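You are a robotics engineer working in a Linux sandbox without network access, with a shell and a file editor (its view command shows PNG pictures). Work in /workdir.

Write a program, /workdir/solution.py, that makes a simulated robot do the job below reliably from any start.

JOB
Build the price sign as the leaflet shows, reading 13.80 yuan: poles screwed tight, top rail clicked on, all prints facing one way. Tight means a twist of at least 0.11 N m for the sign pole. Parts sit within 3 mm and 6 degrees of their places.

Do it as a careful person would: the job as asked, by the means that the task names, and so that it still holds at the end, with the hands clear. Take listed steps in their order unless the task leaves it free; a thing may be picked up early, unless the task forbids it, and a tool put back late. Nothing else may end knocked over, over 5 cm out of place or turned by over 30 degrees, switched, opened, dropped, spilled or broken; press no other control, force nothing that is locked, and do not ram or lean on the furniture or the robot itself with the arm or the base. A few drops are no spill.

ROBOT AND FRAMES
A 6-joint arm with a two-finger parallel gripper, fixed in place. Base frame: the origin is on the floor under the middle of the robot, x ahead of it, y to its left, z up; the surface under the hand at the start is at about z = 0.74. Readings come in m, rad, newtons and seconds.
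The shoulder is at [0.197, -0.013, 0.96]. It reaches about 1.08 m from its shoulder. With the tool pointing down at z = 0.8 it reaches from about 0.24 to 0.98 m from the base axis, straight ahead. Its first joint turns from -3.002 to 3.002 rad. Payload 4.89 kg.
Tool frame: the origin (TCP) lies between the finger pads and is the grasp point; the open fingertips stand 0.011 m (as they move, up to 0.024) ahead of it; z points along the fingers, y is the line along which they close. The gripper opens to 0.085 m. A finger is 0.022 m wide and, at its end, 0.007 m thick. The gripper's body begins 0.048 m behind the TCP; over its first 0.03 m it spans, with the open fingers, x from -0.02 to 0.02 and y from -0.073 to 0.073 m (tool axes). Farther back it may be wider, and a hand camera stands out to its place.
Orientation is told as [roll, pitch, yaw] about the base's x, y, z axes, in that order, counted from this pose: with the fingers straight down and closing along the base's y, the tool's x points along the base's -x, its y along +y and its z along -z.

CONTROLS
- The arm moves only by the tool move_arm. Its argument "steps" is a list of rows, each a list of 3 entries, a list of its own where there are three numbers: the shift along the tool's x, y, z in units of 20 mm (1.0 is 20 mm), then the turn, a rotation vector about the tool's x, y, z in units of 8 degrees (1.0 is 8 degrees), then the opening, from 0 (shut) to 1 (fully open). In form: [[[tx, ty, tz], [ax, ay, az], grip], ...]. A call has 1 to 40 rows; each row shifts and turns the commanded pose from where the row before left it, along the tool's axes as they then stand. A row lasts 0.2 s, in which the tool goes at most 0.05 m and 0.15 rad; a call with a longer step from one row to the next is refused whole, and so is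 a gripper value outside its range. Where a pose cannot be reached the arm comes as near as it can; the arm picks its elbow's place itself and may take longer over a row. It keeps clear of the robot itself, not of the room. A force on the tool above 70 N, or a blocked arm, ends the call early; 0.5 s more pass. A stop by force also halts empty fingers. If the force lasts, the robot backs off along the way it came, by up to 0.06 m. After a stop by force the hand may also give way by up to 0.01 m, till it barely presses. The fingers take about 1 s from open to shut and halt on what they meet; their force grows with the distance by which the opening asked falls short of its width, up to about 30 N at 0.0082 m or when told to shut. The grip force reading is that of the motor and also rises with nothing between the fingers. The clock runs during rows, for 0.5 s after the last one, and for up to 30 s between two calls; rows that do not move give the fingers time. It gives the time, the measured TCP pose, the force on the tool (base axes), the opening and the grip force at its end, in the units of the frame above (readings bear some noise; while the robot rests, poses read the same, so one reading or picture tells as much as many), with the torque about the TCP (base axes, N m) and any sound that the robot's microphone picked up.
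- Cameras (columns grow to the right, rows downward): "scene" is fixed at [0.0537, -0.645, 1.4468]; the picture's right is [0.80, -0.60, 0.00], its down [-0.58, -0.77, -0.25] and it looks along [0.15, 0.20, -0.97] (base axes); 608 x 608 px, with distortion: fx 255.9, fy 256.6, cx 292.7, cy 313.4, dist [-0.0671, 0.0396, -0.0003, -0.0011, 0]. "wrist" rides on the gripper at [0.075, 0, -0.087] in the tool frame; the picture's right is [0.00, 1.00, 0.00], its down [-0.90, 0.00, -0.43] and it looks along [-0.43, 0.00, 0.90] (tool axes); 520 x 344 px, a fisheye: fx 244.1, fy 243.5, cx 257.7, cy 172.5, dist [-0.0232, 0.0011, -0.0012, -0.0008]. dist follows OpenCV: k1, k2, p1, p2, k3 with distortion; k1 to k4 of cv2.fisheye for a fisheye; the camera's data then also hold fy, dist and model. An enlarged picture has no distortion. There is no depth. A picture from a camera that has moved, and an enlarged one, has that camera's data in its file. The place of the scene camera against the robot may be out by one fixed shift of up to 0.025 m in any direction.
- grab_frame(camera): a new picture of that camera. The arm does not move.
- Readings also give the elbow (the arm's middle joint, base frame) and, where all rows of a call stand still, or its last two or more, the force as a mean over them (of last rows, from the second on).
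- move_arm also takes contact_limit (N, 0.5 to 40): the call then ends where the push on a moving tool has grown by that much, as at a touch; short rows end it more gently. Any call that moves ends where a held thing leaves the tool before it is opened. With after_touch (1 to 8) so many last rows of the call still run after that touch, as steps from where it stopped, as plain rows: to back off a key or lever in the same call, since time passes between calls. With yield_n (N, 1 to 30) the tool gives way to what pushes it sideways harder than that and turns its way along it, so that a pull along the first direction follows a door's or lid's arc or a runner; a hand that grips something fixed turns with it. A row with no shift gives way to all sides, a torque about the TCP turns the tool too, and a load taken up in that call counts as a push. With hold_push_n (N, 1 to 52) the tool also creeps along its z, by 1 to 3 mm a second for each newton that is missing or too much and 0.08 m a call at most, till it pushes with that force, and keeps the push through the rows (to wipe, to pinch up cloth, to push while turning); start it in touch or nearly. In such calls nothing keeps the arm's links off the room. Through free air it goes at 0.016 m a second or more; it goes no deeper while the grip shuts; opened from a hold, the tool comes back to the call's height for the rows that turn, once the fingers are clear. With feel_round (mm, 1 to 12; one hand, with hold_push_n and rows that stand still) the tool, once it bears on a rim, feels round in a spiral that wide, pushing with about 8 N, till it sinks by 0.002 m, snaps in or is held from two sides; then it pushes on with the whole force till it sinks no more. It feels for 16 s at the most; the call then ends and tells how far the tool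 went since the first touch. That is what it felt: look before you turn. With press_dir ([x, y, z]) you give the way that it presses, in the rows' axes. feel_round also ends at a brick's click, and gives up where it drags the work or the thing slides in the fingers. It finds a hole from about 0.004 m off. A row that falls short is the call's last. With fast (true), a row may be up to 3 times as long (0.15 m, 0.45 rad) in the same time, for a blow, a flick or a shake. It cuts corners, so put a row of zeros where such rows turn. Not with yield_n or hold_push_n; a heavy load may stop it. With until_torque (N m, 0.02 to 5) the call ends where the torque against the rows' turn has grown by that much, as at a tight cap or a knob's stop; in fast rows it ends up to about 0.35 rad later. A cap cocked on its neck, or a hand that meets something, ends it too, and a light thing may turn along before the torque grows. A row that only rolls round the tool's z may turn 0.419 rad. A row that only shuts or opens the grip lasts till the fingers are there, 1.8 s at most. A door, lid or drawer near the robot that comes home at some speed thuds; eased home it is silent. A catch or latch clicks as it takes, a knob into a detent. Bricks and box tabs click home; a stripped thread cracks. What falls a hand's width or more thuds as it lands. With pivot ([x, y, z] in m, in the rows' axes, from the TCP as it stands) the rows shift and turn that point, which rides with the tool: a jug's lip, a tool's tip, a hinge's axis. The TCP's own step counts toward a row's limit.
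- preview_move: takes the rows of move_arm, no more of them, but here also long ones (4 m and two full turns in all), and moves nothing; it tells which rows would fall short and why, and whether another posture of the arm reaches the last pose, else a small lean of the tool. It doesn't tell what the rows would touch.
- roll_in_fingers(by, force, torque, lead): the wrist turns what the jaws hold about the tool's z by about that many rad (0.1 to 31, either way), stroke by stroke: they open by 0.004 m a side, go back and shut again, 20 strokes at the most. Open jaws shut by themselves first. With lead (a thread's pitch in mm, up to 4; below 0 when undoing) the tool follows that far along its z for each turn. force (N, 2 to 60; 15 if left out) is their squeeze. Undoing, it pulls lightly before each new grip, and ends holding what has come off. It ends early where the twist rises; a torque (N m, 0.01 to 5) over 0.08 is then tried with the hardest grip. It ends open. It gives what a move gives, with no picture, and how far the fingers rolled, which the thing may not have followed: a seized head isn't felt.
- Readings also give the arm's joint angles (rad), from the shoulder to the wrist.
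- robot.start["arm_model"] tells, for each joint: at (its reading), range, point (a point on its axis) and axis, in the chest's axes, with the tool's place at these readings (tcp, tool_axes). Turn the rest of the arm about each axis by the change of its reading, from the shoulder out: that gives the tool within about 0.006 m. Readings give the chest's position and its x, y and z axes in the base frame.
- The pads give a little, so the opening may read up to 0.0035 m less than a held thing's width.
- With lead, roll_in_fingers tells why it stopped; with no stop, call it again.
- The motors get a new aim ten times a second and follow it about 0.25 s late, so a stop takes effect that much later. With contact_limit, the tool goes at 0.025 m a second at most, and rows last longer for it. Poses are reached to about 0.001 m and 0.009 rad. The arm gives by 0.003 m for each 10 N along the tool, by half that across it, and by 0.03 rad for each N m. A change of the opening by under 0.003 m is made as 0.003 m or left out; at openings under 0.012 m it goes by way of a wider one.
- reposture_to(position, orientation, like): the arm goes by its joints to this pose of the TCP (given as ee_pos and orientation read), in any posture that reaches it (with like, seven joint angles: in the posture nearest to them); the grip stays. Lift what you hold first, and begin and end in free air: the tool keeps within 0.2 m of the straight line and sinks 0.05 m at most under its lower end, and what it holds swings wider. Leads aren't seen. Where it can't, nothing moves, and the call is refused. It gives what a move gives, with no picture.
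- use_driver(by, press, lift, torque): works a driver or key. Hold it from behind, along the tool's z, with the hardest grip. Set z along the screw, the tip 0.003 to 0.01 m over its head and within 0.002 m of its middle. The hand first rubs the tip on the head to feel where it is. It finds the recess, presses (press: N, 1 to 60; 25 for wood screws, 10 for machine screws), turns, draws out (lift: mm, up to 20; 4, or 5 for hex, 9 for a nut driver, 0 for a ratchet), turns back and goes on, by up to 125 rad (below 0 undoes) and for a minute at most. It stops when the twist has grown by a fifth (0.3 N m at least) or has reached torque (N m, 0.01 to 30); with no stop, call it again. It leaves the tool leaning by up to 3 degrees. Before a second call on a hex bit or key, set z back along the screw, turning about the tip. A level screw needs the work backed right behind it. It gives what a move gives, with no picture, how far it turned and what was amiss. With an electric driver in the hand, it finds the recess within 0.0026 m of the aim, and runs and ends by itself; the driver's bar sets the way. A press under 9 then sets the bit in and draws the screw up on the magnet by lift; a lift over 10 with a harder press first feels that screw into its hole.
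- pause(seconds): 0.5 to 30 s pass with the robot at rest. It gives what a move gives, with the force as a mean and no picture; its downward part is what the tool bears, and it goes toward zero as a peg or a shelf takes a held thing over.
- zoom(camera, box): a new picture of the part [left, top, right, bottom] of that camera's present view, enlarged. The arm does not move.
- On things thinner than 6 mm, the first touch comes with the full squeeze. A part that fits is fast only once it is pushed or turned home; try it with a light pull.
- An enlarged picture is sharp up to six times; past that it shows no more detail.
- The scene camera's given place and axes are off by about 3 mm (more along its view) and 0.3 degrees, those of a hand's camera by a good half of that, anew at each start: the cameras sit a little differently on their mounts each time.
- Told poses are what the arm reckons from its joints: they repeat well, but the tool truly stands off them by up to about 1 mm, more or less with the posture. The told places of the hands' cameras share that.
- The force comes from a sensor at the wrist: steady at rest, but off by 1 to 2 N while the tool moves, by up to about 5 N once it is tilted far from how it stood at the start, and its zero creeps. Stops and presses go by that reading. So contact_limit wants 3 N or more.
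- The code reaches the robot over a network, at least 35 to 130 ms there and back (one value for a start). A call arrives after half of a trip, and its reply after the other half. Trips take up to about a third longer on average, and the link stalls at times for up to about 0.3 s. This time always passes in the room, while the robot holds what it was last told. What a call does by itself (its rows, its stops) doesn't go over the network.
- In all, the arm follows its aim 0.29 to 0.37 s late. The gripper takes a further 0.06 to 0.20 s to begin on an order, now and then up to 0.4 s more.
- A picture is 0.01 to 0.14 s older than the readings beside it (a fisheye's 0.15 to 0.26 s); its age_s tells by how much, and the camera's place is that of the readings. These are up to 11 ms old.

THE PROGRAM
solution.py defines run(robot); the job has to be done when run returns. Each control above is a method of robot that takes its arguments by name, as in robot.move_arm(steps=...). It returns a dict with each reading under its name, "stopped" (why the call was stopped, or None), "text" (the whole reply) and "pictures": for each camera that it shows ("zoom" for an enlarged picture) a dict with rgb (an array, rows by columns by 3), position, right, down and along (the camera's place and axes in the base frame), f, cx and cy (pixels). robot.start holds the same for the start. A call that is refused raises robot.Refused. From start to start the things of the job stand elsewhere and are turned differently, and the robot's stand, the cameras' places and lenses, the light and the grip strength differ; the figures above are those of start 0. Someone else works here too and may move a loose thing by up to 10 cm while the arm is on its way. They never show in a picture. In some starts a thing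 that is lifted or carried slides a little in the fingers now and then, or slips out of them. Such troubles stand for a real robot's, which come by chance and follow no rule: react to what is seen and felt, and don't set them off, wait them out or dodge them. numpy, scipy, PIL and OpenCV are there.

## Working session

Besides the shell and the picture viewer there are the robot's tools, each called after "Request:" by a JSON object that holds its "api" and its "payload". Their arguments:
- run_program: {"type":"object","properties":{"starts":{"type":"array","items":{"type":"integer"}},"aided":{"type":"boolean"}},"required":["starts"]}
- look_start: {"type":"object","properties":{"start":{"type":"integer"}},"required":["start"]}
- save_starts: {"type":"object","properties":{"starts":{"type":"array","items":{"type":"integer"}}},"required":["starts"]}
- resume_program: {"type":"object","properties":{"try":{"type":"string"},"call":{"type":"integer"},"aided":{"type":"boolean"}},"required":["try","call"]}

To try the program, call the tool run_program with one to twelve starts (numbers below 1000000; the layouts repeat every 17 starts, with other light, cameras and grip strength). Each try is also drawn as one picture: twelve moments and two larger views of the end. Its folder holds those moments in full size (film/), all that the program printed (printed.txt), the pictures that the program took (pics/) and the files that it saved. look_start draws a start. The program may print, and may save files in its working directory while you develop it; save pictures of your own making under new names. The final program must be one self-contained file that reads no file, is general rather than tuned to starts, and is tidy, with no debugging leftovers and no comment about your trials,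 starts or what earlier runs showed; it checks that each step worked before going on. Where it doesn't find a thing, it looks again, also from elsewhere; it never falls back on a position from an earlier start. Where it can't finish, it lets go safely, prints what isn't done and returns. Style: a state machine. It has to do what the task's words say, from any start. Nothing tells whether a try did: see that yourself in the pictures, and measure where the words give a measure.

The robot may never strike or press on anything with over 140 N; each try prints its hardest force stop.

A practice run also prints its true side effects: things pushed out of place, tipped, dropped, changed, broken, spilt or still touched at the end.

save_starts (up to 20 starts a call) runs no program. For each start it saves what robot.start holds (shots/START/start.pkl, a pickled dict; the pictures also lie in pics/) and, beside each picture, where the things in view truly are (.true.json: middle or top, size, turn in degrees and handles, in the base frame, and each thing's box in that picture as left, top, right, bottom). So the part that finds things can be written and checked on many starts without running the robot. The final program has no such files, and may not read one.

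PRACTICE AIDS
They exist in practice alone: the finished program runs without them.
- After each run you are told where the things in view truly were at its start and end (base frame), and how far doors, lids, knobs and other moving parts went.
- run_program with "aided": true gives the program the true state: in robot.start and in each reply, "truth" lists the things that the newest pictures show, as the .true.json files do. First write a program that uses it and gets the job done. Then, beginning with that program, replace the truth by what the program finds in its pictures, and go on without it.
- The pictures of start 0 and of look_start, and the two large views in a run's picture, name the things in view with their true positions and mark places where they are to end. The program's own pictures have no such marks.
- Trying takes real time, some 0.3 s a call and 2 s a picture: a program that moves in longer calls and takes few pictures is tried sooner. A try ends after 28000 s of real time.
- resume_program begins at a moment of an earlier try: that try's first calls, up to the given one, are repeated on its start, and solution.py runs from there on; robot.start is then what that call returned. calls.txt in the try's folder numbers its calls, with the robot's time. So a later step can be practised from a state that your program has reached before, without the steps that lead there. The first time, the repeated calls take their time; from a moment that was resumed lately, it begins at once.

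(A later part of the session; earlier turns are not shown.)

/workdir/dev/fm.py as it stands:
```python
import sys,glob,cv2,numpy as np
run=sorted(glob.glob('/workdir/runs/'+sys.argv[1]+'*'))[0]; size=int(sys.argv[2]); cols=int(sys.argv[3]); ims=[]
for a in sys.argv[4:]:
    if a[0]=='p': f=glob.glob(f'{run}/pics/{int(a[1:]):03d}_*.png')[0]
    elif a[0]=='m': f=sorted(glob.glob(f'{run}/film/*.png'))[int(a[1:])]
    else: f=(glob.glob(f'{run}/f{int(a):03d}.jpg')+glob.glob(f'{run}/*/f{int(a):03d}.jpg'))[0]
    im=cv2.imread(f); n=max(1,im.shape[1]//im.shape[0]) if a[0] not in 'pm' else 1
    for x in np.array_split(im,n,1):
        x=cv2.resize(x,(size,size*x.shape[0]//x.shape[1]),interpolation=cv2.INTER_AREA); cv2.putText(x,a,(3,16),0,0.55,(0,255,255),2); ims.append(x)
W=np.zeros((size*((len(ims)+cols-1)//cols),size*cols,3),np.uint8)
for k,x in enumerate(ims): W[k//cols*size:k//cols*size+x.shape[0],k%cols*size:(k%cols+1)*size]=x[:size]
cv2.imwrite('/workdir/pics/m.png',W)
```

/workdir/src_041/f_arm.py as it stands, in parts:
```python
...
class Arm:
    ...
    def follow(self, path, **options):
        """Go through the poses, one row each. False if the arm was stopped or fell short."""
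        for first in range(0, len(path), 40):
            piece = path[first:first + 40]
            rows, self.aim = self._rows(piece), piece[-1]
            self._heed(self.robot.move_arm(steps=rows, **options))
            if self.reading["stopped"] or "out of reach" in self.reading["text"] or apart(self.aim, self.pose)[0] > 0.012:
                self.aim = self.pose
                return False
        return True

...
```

```bash
cd /workdir; grep -n -A0 -E "^  \[(21[0-9]|22[0-9]|23[0-9]|24[0-9]|250)\]" runs/044_start77/log.txt | cut -c1-210 | sed 's/move_arm//; s/ee_pos: //'; python3 dev/fm.py 044_start77 380 4 32 33 35 37 39 42; ls runs/044_start77/film
```

```text
254:  [210]  {'steps': 13, 'contact_limit': 4} t: 586.4; [0.5969, 0.1392, 0.8764]; ft_force: [0.1, 0.2, 0.4]; finger_gap: 0.004; stopped in row 11: the force on the tool changed by as much as wa
--
257:  [211]  {'steps': 2} t: 588.0; [0.597, 0.1392, 0.8764]; ft_force: [-0.2, 0.2, -0.1]; finger_gap: 0.022
258:  [212]  {'steps': 5} t: 589.7; [0.597, 0.1394, 0.9218]; ft_force: [0.1, 0.1, -0.5]; finger_gap: 0.022
--
260:  [214]  {'steps': 11} t: 592.7; [0.4633, 0.1281, 1.0084]; ft_force: [1.3, 0.9, -1.1]; finger_gap: 0.022
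261:  [215] pause {'seconds': 0.5} t: 593.8; [0.4633, 0.1281, 1.0082]; ft_force: [1.4, 1.4, -0.8]; finger_gap: 0.022
262:  [216] zoom {'camera': 'wrist', 'box': [131, 13, 346, 222]}
263:  [218]  {'steps': 21} t: 599.0; [0.5556, 0.1057, 1.0415]; ft_force: [-0.9, 0.0, 0.2]; finger_gap: 0.022
264:  [219] pause {'seconds': 0.5} t: 600.0; [0.5555, 0.1055, 1.0414]; ft_force: [-0.8, 0.0, -0.3]; finger_gap: 0.022
265:  [220] zoom {'camera': 'wrist', 'box': [133, 69, 382, 176]}
--
272:  [222]  {'steps': 18} t: 605.8; [0.6137, 0.4007, 0.9515]; ft_force: [-0.4, 0.1, 0.1]; finger_gap: 0.022
273:  [223] pause {'seconds': 0.5} t: 606.8; [0.6136, 0.4007, 0.9515]; ft_force: [-0.6, 0.0, 0.1]; finger_gap: 0.022
274:  [224] zoom {'camera': 'wrist', 'box': [151, 30, 367, 173]}
275:  [226]  {'steps': 24} t: 612.6; [0.7545, 0.4313, 0.9814]; ft_force: [-1.1, 0.5, 0.1]; finger_gap: 0.022
276:  [227] pause {'seconds': 0.5} t: 613.6; [0.7544, 0.4314, 0.981]; ft_force: [-0.8, 0.3, -0.2]; finger_gap: 0.022
277:  [228] zoom {'camera': 'wrist', 'box': [166, 12, 356, 224]}
--
288:  [230]  {'steps': 20} t: 622.3; [0.6119, 0.3835, 0.9462]; ft_force: [-0.4, 0.4, -0.5]; finger_gap: 0.022
289:  [231] pause {'seconds': 0.5} t: 623.4; [0.612, 0.3834, 0.9457]; ft_force: [-0.5, 0.3, 0.1]; finger_gap: 0.022
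290:  [232] zoom {'camera': 'wrist', 'box': [134, 31, 342, 193]}
291:  [234]  {'steps': 19} t: 628.2; [0.7217, 0.4688, 0.9857]; ft_force: [0.2, 0.0, -0.3]; finger_gap: 0.022
292:  [235] pause {'seconds': 0.5} t: 629.2; [0.7218, 0.4688, 0.9856]; ft_force: [0.3, 0.3, -0.4]; finger_gap: 0.022
293:  [236] zoom {'camera': 'wrist', 'box': [157, 6, 347, 219]}
--
300:  [237]  {'steps': 2} t: 632.5; [0.7218, 0.4688, 0.9856]; ft_force: [-0.1, 0.1, -0.4]; finger_gap: 0.026
301:  [239]  {'steps': 32} t: 639.8; [0.6841, 0.37, 0.8674]; ft_force: [0.3, 0.1, 0.4]; finger_gap: 0.026
302:  [240] pause {'seconds': 0.5} t: 640.9; [0.684, 0.3701, 0.8673]; ft_force: [0.1, 0.5, 0.4]; finger_gap: 0.026
303:  [241] zoom {'camera': 'wrist', 'box': [232, 117, 282, 217]}
--
305:  [242]  {'steps': 1} t: 642.0; [0.6848, 0.3703, 0.8525]; ft_force: [-0.1, 0.1, 0.5]; finger_gap: 0.026
306:  [243]  {'steps': 7, 'contact_limit': 7} t: 644.1; [0.6849, 0.3703, 0.8224]; ft_force: [0.2, 0.0, 0.4]; finger_gap: 0.026
307:  [244]  {'steps': 2} t: 645.8; [0.6849, 0.3703, 0.8224]; ft_force: [-0.1, 0.3, 0.4]; finger_gap: 0.008
308:  [245]  {'steps': 6} t: 647.8; [0.6847, 0.3704, 0.8672]; ft_force: [0.1, 0.0, -0.6]; finger_gap: 0.008
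--
310:  [247]  {'steps': 16} t: 651.9; [0.6399, 0.2103, 0.9784]; ft_force: [-0.2, -0.3, 0.0]; finger_gap: 0.008
311:  [248]  {'steps': 2} t: 653.2; [0.6685, 0.2138, 0.9673]; ft_force: [-5.5, -2.9, 12.0]; finger_gap: 0.008
312:  [249] pause {'seconds': 0.5} t: 654.3; [0.6695, 0.2133, 0.9673]; ft_force: [-4.3, -3.6, 12.2]; finger_gap: 0.008
313:  [250] zoom {'camera': 'wrist', 'box': [226, 58, 314, 261]}
00_0s.png
01_38s.png
02_88s.png
03_138s.png
04_329s.png
05_533s.png
06_666s.png
07_940s.png
08_1314s.png
09_1732s.png
10_1940s.png
11_2188s.png
```

View /workdir/pics/m.png

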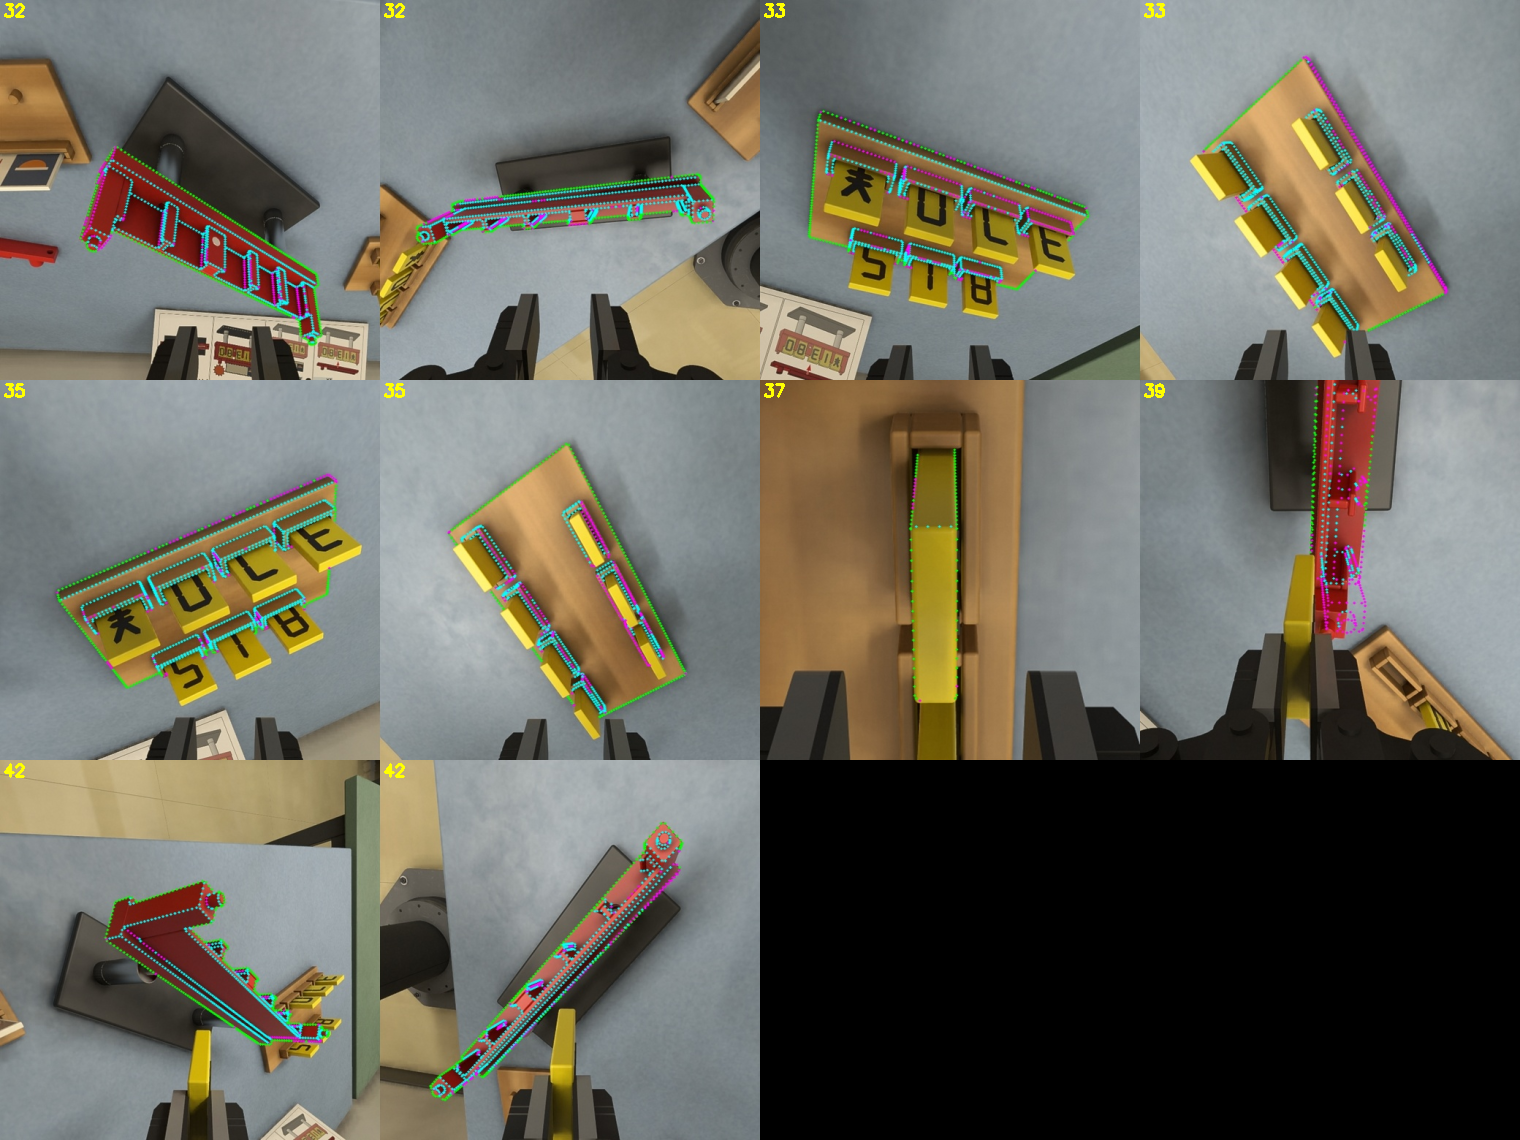

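```bash
cd /workdir; sed -n 29,200p src/e_world.py; cat src/j_grasps.py; sed -n 1,49p src/c_parts.py
```

```text
class Obstacles:
    """A snapshot of the things, the table and the walls, for asking how much room the arm has."""

    FAR = 0.04

    def __init__(self, kin, things, walls):
        self.kin, self.things, self.walls = kin, things, walls
        pts = np.vstack([apply(t.T, t.shape.skin) for t in things] + [np.zeros((1, 3))])
        self.pts, self.tree = pts, cKDTree(pts)

    def near(self, centre, radius):
        return self.pts[self.tree.query_ball_point(centre, radius + self.FAR)]

    def bounds(self, pts, radius=0.0, table=True):
        room = pts[:, 2].min() - TABLE if table else self.FAR + radius
        for normal, offset in self.walls:
            room = min(room, offset - (pts @ normal).max())
        return room - radius

    def blocks(self, T, lo, hi, table=True):
        """Room round boxes that stand at a pose."""
        room = min(self.FAR, self.bounds(apply(T, box_corners(lo, hi)), table=table))
        a, b = lo.min(0), hi.max(0)
        pts = apply(inv(T), self.near(apply(T, (a + b) / 2), np.linalg.norm(b - a) / 2))
        pts = pts[np.all((pts > a - room) & (pts < b + room), 1)] if room > 0 else pts[:0]
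        return min(room, box_distance(pts, lo, hi)) if len(pts) else room

    def arm(self, q):
        """Room round the links and the camera."""
        elbow, first, second, third, T = self.kin.chain(q)
        z, link, left = T[:3, 2], unit(third - second), unit(second - first)
        room = self.blocks(T, *HAND_CAMERA)
        for a, b, r in ((third + 0.1 * z, third - 0.02 * z, 0.042), (third, second - 0.025 * link, 0.043),
                        (second, first - 0.025 * left, 0.045), (first, elbow, 0.046)):
            room = min(room, self.bounds(np.array([a, b]), r))
            pts = self.near((a + b) / 2, np.linalg.norm(b - a) / 2 + r)
            if len(pts):
                room = min(room, segment_distance(pts, a, b) - r)
        return room

    def hand(self, T, gap):
        return self.blocks(T, *hand_shape(round(gap / MM)).blocks)

    def room(self, q, gap, load=None):
        """Room round arm, hand and load; load is a thing whose pose is given in tool axes."""
        T = self.kin.tool(q)
        room = min(self.arm(q), self.hand(T, gap))
        return room if load is None else min(room, self.blocks(T @ load.T, *load.shape.blocks))

    def posture(self, T, slack=0.0):
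        """Joint angles for a pose that the arm takes with ease, else None."""
        q = self.kin.joints(T)
        if q is None or q[2] < 0.3 + 2 * slack or not 0.4 + slack < q[4] < 2.52 - slack:
            return None
        if np.any(q < self.kin.limits[:, 0] + 0.06 + slack) or np.any(q > self.kin.limits[:, 1] - 0.06 - slack):
            return None
        return q if q[2] < 2.7 and -0.2 < q[3] < 4.4 else None

    def straight(self, A, B, slack=0.0):
        """Postures along a straight move, or None if the arm cannot follow it."""
        d, a = apart(A, B)
        n = int(max(d / 0.03, a / 0.25)) + 1
        qs = [self.posture(between(A, B, i / n), slack) for i in range(n + 1)]
        if any(q is None for q in qs) or np.abs(np.diff(qs, axis=0)).max() > 0.8:
            return None
        return qs

    def routes(self, start, goal, gap, load=None):
        """Lists of postures from start to goal, between which the joints may turn evenly without meeting anything."""
        ends = [self.room(q, gap, load) for q in (start, goal)]
        tools = [self.kin.tool(q) for q in (start, goal)]

        def raised(k, up, back, aside):
            T = tools[k]
            inward = -unit((T[:3, 3] - self.kin.origin) * (1, 1, 0))
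            q = self.posture(shifted(T, up * EZ + back * inward + aside * np.cross(EZ, inward)))
            return q if q is not None and abs(q[5] - (start, goal)[k][5]) < 1.5 else None

        def clear(a, b, margin, slope):
            d, angle = apart(self.kin.tool(a), self.kin.tool(b))
            n = int(max(d / 0.02, np.abs(b - a).max() / 0.12) * (1 if slope > 0.1 else 2)) + 1
            for i in sorted(range(1, n + 1), key=lambda i: -(i & -i)):
                q = a + (b - a) * i / n
                T = self.kin.tool(q)
                need = margin
                for k in (0, 1):
                    d, angle = apart(T, tools[k])
                    need = min(need, ends[k] - max(MM, 0.3 * ends[k] * (slope < 0.1)) + slope * (d + 0.1 * angle))
                if self.room(q, gap, load) < need:
                    return False
            return True

        lifts = [(0, 0, 0), (0.04, 0, 0), (0.04, 0.04, 0), (0.09, 0, 0), (0.09, 0.06, 0), (0.04, -0.12, 0), (0.15, 0.05, 0),
                 (0.15, 0.14, 0), (0.09, -0.22, 0), (0.22, 0.12, 0), (0.22, 0.25, 0), (0.3, 0.3, 0)]
        odd = np.random.default_rng(0).uniform((0.02, -0.2, -0.18), (0.3, 0.3, 0.18), (24, 3)).tolist()
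        for margin, slope, shifts in ((0.03, 0.2, lifts), (0.012, 0.2, lifts), (0.009, 0.04, lifts + odd)):
            if clear(start, goal, margin, slope):
                yield [goal]
            ways = [[], []]
            for k, q in enumerate((start, goal)):
                for shift in shifts:
                    via = raised(k, *shift) if any(shift) else q
                    if via is not None and (via is q or clear(q, via, margin, slope)):
                        ways[k].append((np.abs(shift).sum(), via))
            for (m, a), (n, b) in sorted(itertools.product(*ways), key=lambda w: w[0][0] + w[1][0])[:400]:
                if m + n > 0 and clear(a, b, margin, slope):
                    yield [a, b, goal]


# ---------------------------------------------------------------- where to take hold

class Grasp:
    """A way to hold a shape: the TCP's pose in the shape's axes. Rough grasps only serve to move it elsewhere."""

    def __init__(self, G, width, cost, rough):
        self.G, self.width, self.cost, self.rough = G, width, cost, rough


def grasp_fan(tip, closing, ahead, width, tilts, cost=0.0, rough=False):
    """Grasps with the fingertips at a point (mm), the fingers leaning from ahead about the closing line."""
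    for tilt, side in itertools.product(tilts, (1, -1)):
        z = turn(closing * tilt * DEG) @ ahead
        G = pose(axes(z, side * closing), np.multiply(tip, MM) - z * finger_tip(width * MM))
        yield Grasp(G, width * MM, cost + 0.02 * abs(tilt - tilts[0]), rough)


def camera_low(grasps, dip, cost=0.0):
    """The grasps, preferring those at which the camera's side dips enough for it to see the part's lower end."""
    return (Grasp(g.G, g.width, cost + 6 * abs(g.G[2, 0] + dip), g.rough) for g in grasps)


def edge_grasps(point, closing, thickness, width):
    """Rough grasps by the edges of a plate that lies on either face, the fingers just clear of the table."""
    for up, tilt, side in itertools.product((EY, -EY), (30, -30, 42, -42, 0), (1, -1)):
        z = turn(closing * tilt * DEG) @ -up
        tip = point + up * (6.5 - thickness / 2) + 5.25 * z - 5.75 * np.sign(tilt) * np.cross(z, closing)
        yield Grasp(pose(axes(z, side * closing), tip * MM - z * finger_tip(width * MM)), width * MM, 3, True)


@functools.lru_cache(maxsize=None)
def grasps_of(shape):
    leans, slants = (0, 15, -15, 30, -30, 45, -45), (45, 35, 55, 25, 65)
    fans = []
    if shape is POLE:
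        fans += [grasp_fan((0, 0, 38), EY, -EZ, 21.6, (0,))]
        fans += [grasp_fan((-3, 0, z), EY, -EZ, 21.6, (50, 60, 40, 70, 30), 1 + abs(z - 42) / 10)
                 for z in (42, 32, 52, 62)]
        fans += [grasp_fan((-5, 0, z), EY, EX * -1, 21.6, (0, 20, -20, 40, -40), 3 + abs(z - 36) / 30, True)
                 for z in (36, 24, 48, 12, 60, 4, 68)]
        fans += [grasp_fan(5 * level(a * DEG) + 35 * EZ, EZ, -level(a * DEG), 70, (0,), 6, True) for a in (0, 35, -35)]
    elif shape is FRAME:
        fans += [grasp_fan((-5.1, 6.55, 30), EY, -EZ, 4.1, leans)]
        fans += [grasp_fan((x, 0.6, 30), EY, -EZ, 16, leans, abs(x) / 25) for x in (20.5, -25.6)]
        fans += [grasp_fan((x, 0.6, 30), EY, -EZ, 16, leans, 3, True) for x in (-66.6, 66.6)]
        for x in (-115, 115):
            fans += [grasp_fan((x, 0, 50), EY, -EZ, 15.8, leans + (60, -60), 5, True)]
            fans += [grasp_fan((x, -2 * s, 67), EX, -EZ, 13.9, np.multiply(slants, -s), 6, True) for s in (-1, 1)]
        fans += [grasp_fan((20.5, 7 * s, 27.8), EZ, s * EY, 55.6, leans[:5], 4, True) for s in (-1, 1)]
    elif shape is TILE:
        fans += [grasp_fan((0, 0, 43), EY, -EZ, 8, leans[:3]), grasp_fan((0, 0, 46), EY, -EZ, 8, leans)]
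        fans += [grasp_fan((0, 0, 34), EY, -EZ, 8, (45, -45, 60, -60), 3, True)]
        fans += [edge_grasps((0, 0, z), EX, 8, 36) for z in (36, 22)] + [edge_grasps((0, 0, 29), EZ, 8, 58)]
    elif shape is RAIL:
        fans += [grasp_fan((0, 0, 12), EY, -EZ, 12.2, (0,))]
        fans += [grasp_fan((x, 0, 3), EY, -EZ, 22, leans, 2 + abs(x) / 40, True) for x in (0, -50, 50, -100)]
        fans += [grasp_fan((92, -3 * s, 22), EX, -EZ, 18, np.multiply(slants, -s), 3, True) for s in (-1, 1)]
        fans += [grasp_fan((x, 6 * s, 11.9), EZ, s * EY, 23.8, leans[:5], 2 + abs(x) / 40, True)
                 for x in (0, -50, 45, -90) for s in (-1, 1)]
    elif shape is CARD:
        fans += [camera_low(grasp_fan((0, 0, 36), EY, -EZ, 4, leans), 0.26)]
        fans += [camera_low(grasp_fan((x, 0, 36), EY, -EZ, 4, np.multiply(slants, np.sign(x))), 0.55, 3) for x in (-45, 45)]
        fans += [edge_grasps((x, 0, 30), EZ, 4, 60) for x in (-40, 0, 40)]
    elif shape is STAR:
        fans += [camera_low(grasp_fan((0, 0, 52), EY, -EZ, 4, leans), 0.55)]
        fans += [edge_grasps((0, 0, 57.8), turn(EY * a * DEG) @ EX, 5.4, 58) for a in (0, 30, -30)]

    def clears_the_part(grasp):
        pts = apply(inv(grasp.G), shape.skin)
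        blocks = hand_shape(round(grasp.width / MM) + 6).blocks
        return all(box_distance(pts + back * EZ, *blocks) > 0.5 * MM and
                   box_distance(pts + back * EZ, *HAND_CAMERA) > 4 * MM for back in (0, 0.01, 0.025))

    return [g for g in itertools.chain(*fans) if clears_the_part(g)]


def twins(shape, T):
    """The poses at which a shape stands exactly as it does at T."""
    if shape is POLE and abs(T[2, 2]) < 0.7:
        lying = pose(axes(T[:3, 2], np.cross(T[:3, 2], EZ)), T[:3, 3])
        return [lying @ flat(0, 0, 0, roll * DEG) for roll in (0, 15, -15, 30, -30)]
    count = {POLE: 16, BASE: 2}.get(shape, 1)
    return [T @ flat(0, 0, 0, k * 2 * math.pi / count) for k in range(count)]


class Hold:
    """A grasp at one pose of the part, with the opening that has room there and what speaks against it."""

    BACK = 0.045

    def __init__(self, obstacles, grasp, T, lift):
        self.grasp, self.T, self.cost = grasp, T, None
        tool = T @ grasp.G
        before = shifted(tool, -self.BACK * tool[:3, 2])
        q = obstacles.posture(tool)
        if q is None or tool[2, 2] > -0.25:
            return
        ways = obstacles.straight(before, tool), obstacles.straight(tool, shifted(tool, lift * EZ))
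        if None in ways:
            return
        links = min(obstacles.arm(q) for q in (ways[0][0], q, ways[1][-1]))
        if links < 6 * MM or obstacles.hand(tool, grasp.width) < 0.4 * MM:
            return
        for play in (9, 5, 2.5):
            self.opening = min(Arm.WIDEST, grasp.width + 2 * play * MM)
            room = min(obstacles.hand(between(tool, before, s), self.opening) for s in (0, 0.2, 0.5, 1))
            if room > (2 if play > 5 else 1) * MM:
                qs = np.array(ways[0] + ways[1])
                slack = min(qs[:, 2].min() - 0.3, (obstacles.kin.limits[5, 1] - np.abs(qs[:, 5])).min())
                self.cost = (1.5 * (1 + tool[2, 2]) + (9 - play) / 4 + rise(room, 4 * MM, 0) + rise(links, 0.025, 0)
                             + rise(slack, 0.4, 0) + 0.1 * abs(q[5]) + 0.5 * abs(q[4] - math.pi / 2))
                return


def holds(obstacles, grasps, poses, lift):
    """For each grasp that can be had at one of the poses, the best hold."""
    best = {}
    for grasp, T in itertools.product(grasps, poses):
        hold = Hold(obstacles, grasp, T, lift)
        if hold.cost is not None and (grasp not in best or hold.cost < best[grasp].cost):
            best[grasp] = hold
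    return best


def rests(scene, part, obstacles, goals=()):
    """Places where a part may be set down on its way, to be gripped anew. The card may stand on end in either slot."""
    shape, places, spots = part.shape, [], []
    slots = [(part.home, 0)] if part.home else []
    if shape is CARD:
        slots += itertools.product([part.home, *goals], (90, -90))
    for (home, roll), spin in itertools.product(slots, (0, 180)):
        T = pose(turn(EZ * spin * DEG) @ turn(EY * roll * DEG)) @ pose(p=-shape.middle)
        places.append(home.at(home.T @ shifted(T, -apply(T, shape.corners)[:, 2].min() * EZ)))
    for spot in scene.bare_spots(shape.radius + 0.06, part.middle):
        if len(spots) < 3 and all(np.linalg.norm(spot - other) > 0.12 for other in spots):
            spots.append(spot)
    rolls = {POLE: (90,), FRAME: (0, 96, -96), RAIL: (0, 90, -90), TILE: (0, 90, -90)}.get(shape, (90, -90))
    for spot, roll, k in itertools.product(spots, rolls, range(8)):
        T = pose(scene.table.T[:3, :3] @ turn(EZ * k * math.pi / 4) @ turn(EX * roll * DEG), spot) @ pose(p=-shape.middle)
        T = shifted(T, -lowest(shape, T) * EZ)
        if obstacles.blocks(T, *shape.blocks, table=False) > 0.02 and scene.table.depth(apply(T, shape.corners)).min() > 0.02:
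            places.append(Place(None, T))
    return places


def next_leg(scene, part, goals, here, shunned):
    """The hold to take here and the place and hold to go to: one of the goals, or else the best rest on the way there.

    None if no series of holds leads there.
    """
    obstacles, grasps = scene.obstacles(part), list(dict.fromkeys([*grasps_of(part.shape), *here]))

    def holds_at(place, choice):
        return holds(obstacles, choice, twins(part.shape, place.T), place.entry + 0.03)

    def best_leg(start, targets):
        legs = [(rest + g.cost + shunned[g] + (start[g].cost if start[g] else 0) + there[g].cost, start[g], place, there[g])
                for rest, place, there in targets for g in start if g in there]
        return min(legs, key=lambda leg: leg[0], default=None)

    stops = None
    targets = [(0.0, goal, holds_at(goal, [g for g in grasps if not g.rough or goal.carrier is None])) for goal in goals]
    for _ in range(3 if here else 0):
        leg = best_leg(here, targets)
        if leg is not None:
            return leg[1:]
        stops = stops or [(place, holds_at(place, grasps)) for place in rests(scene, part, obstacles, goals)]
        onward = [(best_leg(there, targets), place, there) for place, there in stops]
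        targets = [(leg[0], place, there) for leg, place, there in onward if leg is not None]
    return None


def drags(obstacles, table, part):
    """Ways to draw a part into the open with the shut fingertips on top of it, best first: the hold and the shift."""
    shape, pts, touches = part.shape, apply(part.T, part.shape.skin), []
    k, tilts = (shape.high - shape.low).argmax(), (0, 25, -25, 35, -35, 45, -45, 55, -55)
    for aside in (0, 0.3, -0.3):
        aim = part.middle + aside * (shape.high - shape.low)[k] * part.T[:3, k]
        top = pts[(pts[:, 2] - np.linalg.norm((pts - aim)[:, :2], axis=1)).argmax()]
        fans = (grasp_fan(top / MM, level(a * math.pi / 6), -EZ, 0, tilts, 6 * abs(aside)) for a in range(6))
        touches += [Grasp(inv(part.T) @ g.G, 0, g.cost, True) for g in itertools.chain(*fans)]
    here = sorted(holds(obstacles, touches, [part.T], 0.01).values(), key=lambda hold: hold.cost + hold.grasp.cost)

    def awkward(p):
        return max(0.0, abs(np.linalg.norm((p - obstacles.kin.origin)[:2]) - 0.6) - 0.15)

    def gain(way):
        path = [shifted(part.T, s * way + MM * EZ) for s in (0, 0.2, 0.4, 0.7, 1)]
        rooms = [min(obstacles.blocks(T, *shape.blocks, table=False), table.depth(apply(T, shape.corners)).min()) for T in path]
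        return rooms[-1] + 0.3 * rooms[1] + 3 * min(min(rooms[1:]) - min(rooms[0], 0), 0) - 0.4 * awkward(part.middle + way)

    for way in sorted((0.05 * level(a * math.pi / 8) for a in range(16)), key=gain, reverse=True)[:6]:
        for hold in here:
            if all(Hold(obstacles, hold.grasp, shifted(part.T, s * way), 0.01).cost is not None for s in (0.3, 0.6, 1)):
                yield hold, way
                break


# Every part has x along the sign, its printed side towards -y, and its origin under its middle.
TABLE = 0.74
PRICE = "Y1380"
STUDS = (-70, 70)
SLOTS = (-87.1, -46.1, -5.1, 46.1, 87.1)
POCKETS = [(x, -40) for x in (-81, -27, 27, 81)] + [(x, 40) for x in (-54, 0, 54)]


def frame_shape():
    boxes = [(-122, 122, -14, 14, 0, 15.6, 0.3), (-108, 108, 4.5, 8.6, 15.6, 55.6, 0.8)]
    for s in (-1, 1):
        boxes += [(*sorted((s * 108.1, s * 122)), -7.9, 7.9, 15.6, 75.6, 0.3),
                  (*sorted((s * 102.4, s * 108.1)), -7.4, -4.5, 15.6, 55.6, 0.8),
                  (*sorted((s * 105.7, s * 108.1)), -4.5, 4.5, 15.6, 55.6, 0.8)]
    for x, web, lip in ((-66.6, 2, 5.1), (-25.6, 2, 5.1), (20.5, 7, 10.1), (66.6, 2, 5.1)):
        boxes += [(x - web, x + web, -4.5, 4.5, 15.6, 55.6, 0.8), (x - lip, x + lip, -7.4, -4.5, 15.6, 55.6, 0.8)]
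    return Shape("red", boxes, [(x, 0, 3.5, 75.6, 84, 1.5) for x in (-115, 115)])


def rail_shape():
    boxes = [(-122, 122, -11, 11, 0, 10.8, 0.3), (-106.5, 63, 2.6, 6.1, 10.8, 23.8, 0.8),
             (-106.5, 63, -6.1, -2.6, 10.8, 23.8, 0.8), (-106.5, -102.5, -2.6, 2.6, 10.8, 23.8, 0.8),
             (59, 63, -2.6, 2.6, 10.8, 23.8, 0.8)]
    return Shape("red", boxes, [(92, 0, 9, 10.8, 30.7, 0.3)],
                 [(92, 0, 5.1, 30.7), (-115, 0, 4.1, 10.8), (115, 0, 4.1, 10.8)])


def star_shape():
    a, r = np.arange(24) * math.pi / 12, np.tile((31, 23), 12)
    return Shape("orange", rods=[(0, 0, 4, 0, 36, 0.5)], step=2,
                 plate=(np.column_stack([r * np.cos(a), 57.8 + r * np.sin(a)]), 2))


def stacked(below, above, z):
    """Two shapes as one, the second standing z (mm) higher."""
    heights = {"boxes": (0, 0, 0, 0, z, z, 0), "rods": (0, 0, 0, z, z, 0), "rings": (0, 0, 0, z)}
    return Shape(below.colour, **{kind: np.vstack([getattr(below, kind) / MM, getattr(above, kind) / MM + lift])
                                  for kind, lift in heights.items()})


def pocket(x, y, long, wide, top):
    return [(x - long - 4, x + long + 4, y + s * (wide + 1.5) - 1.5, y + s * (wide + 1.5) + 1.5, 12, top, 0.8)
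            for s in (-1, 1)] + [(x + s * (long + 2) - 2, x + s * (long + 2) + 2, y - wide, y + wide, 12, top, 0.8)
                                 for s in (-1, 1)]


@functools.lru_cache(maxsize=None)
```

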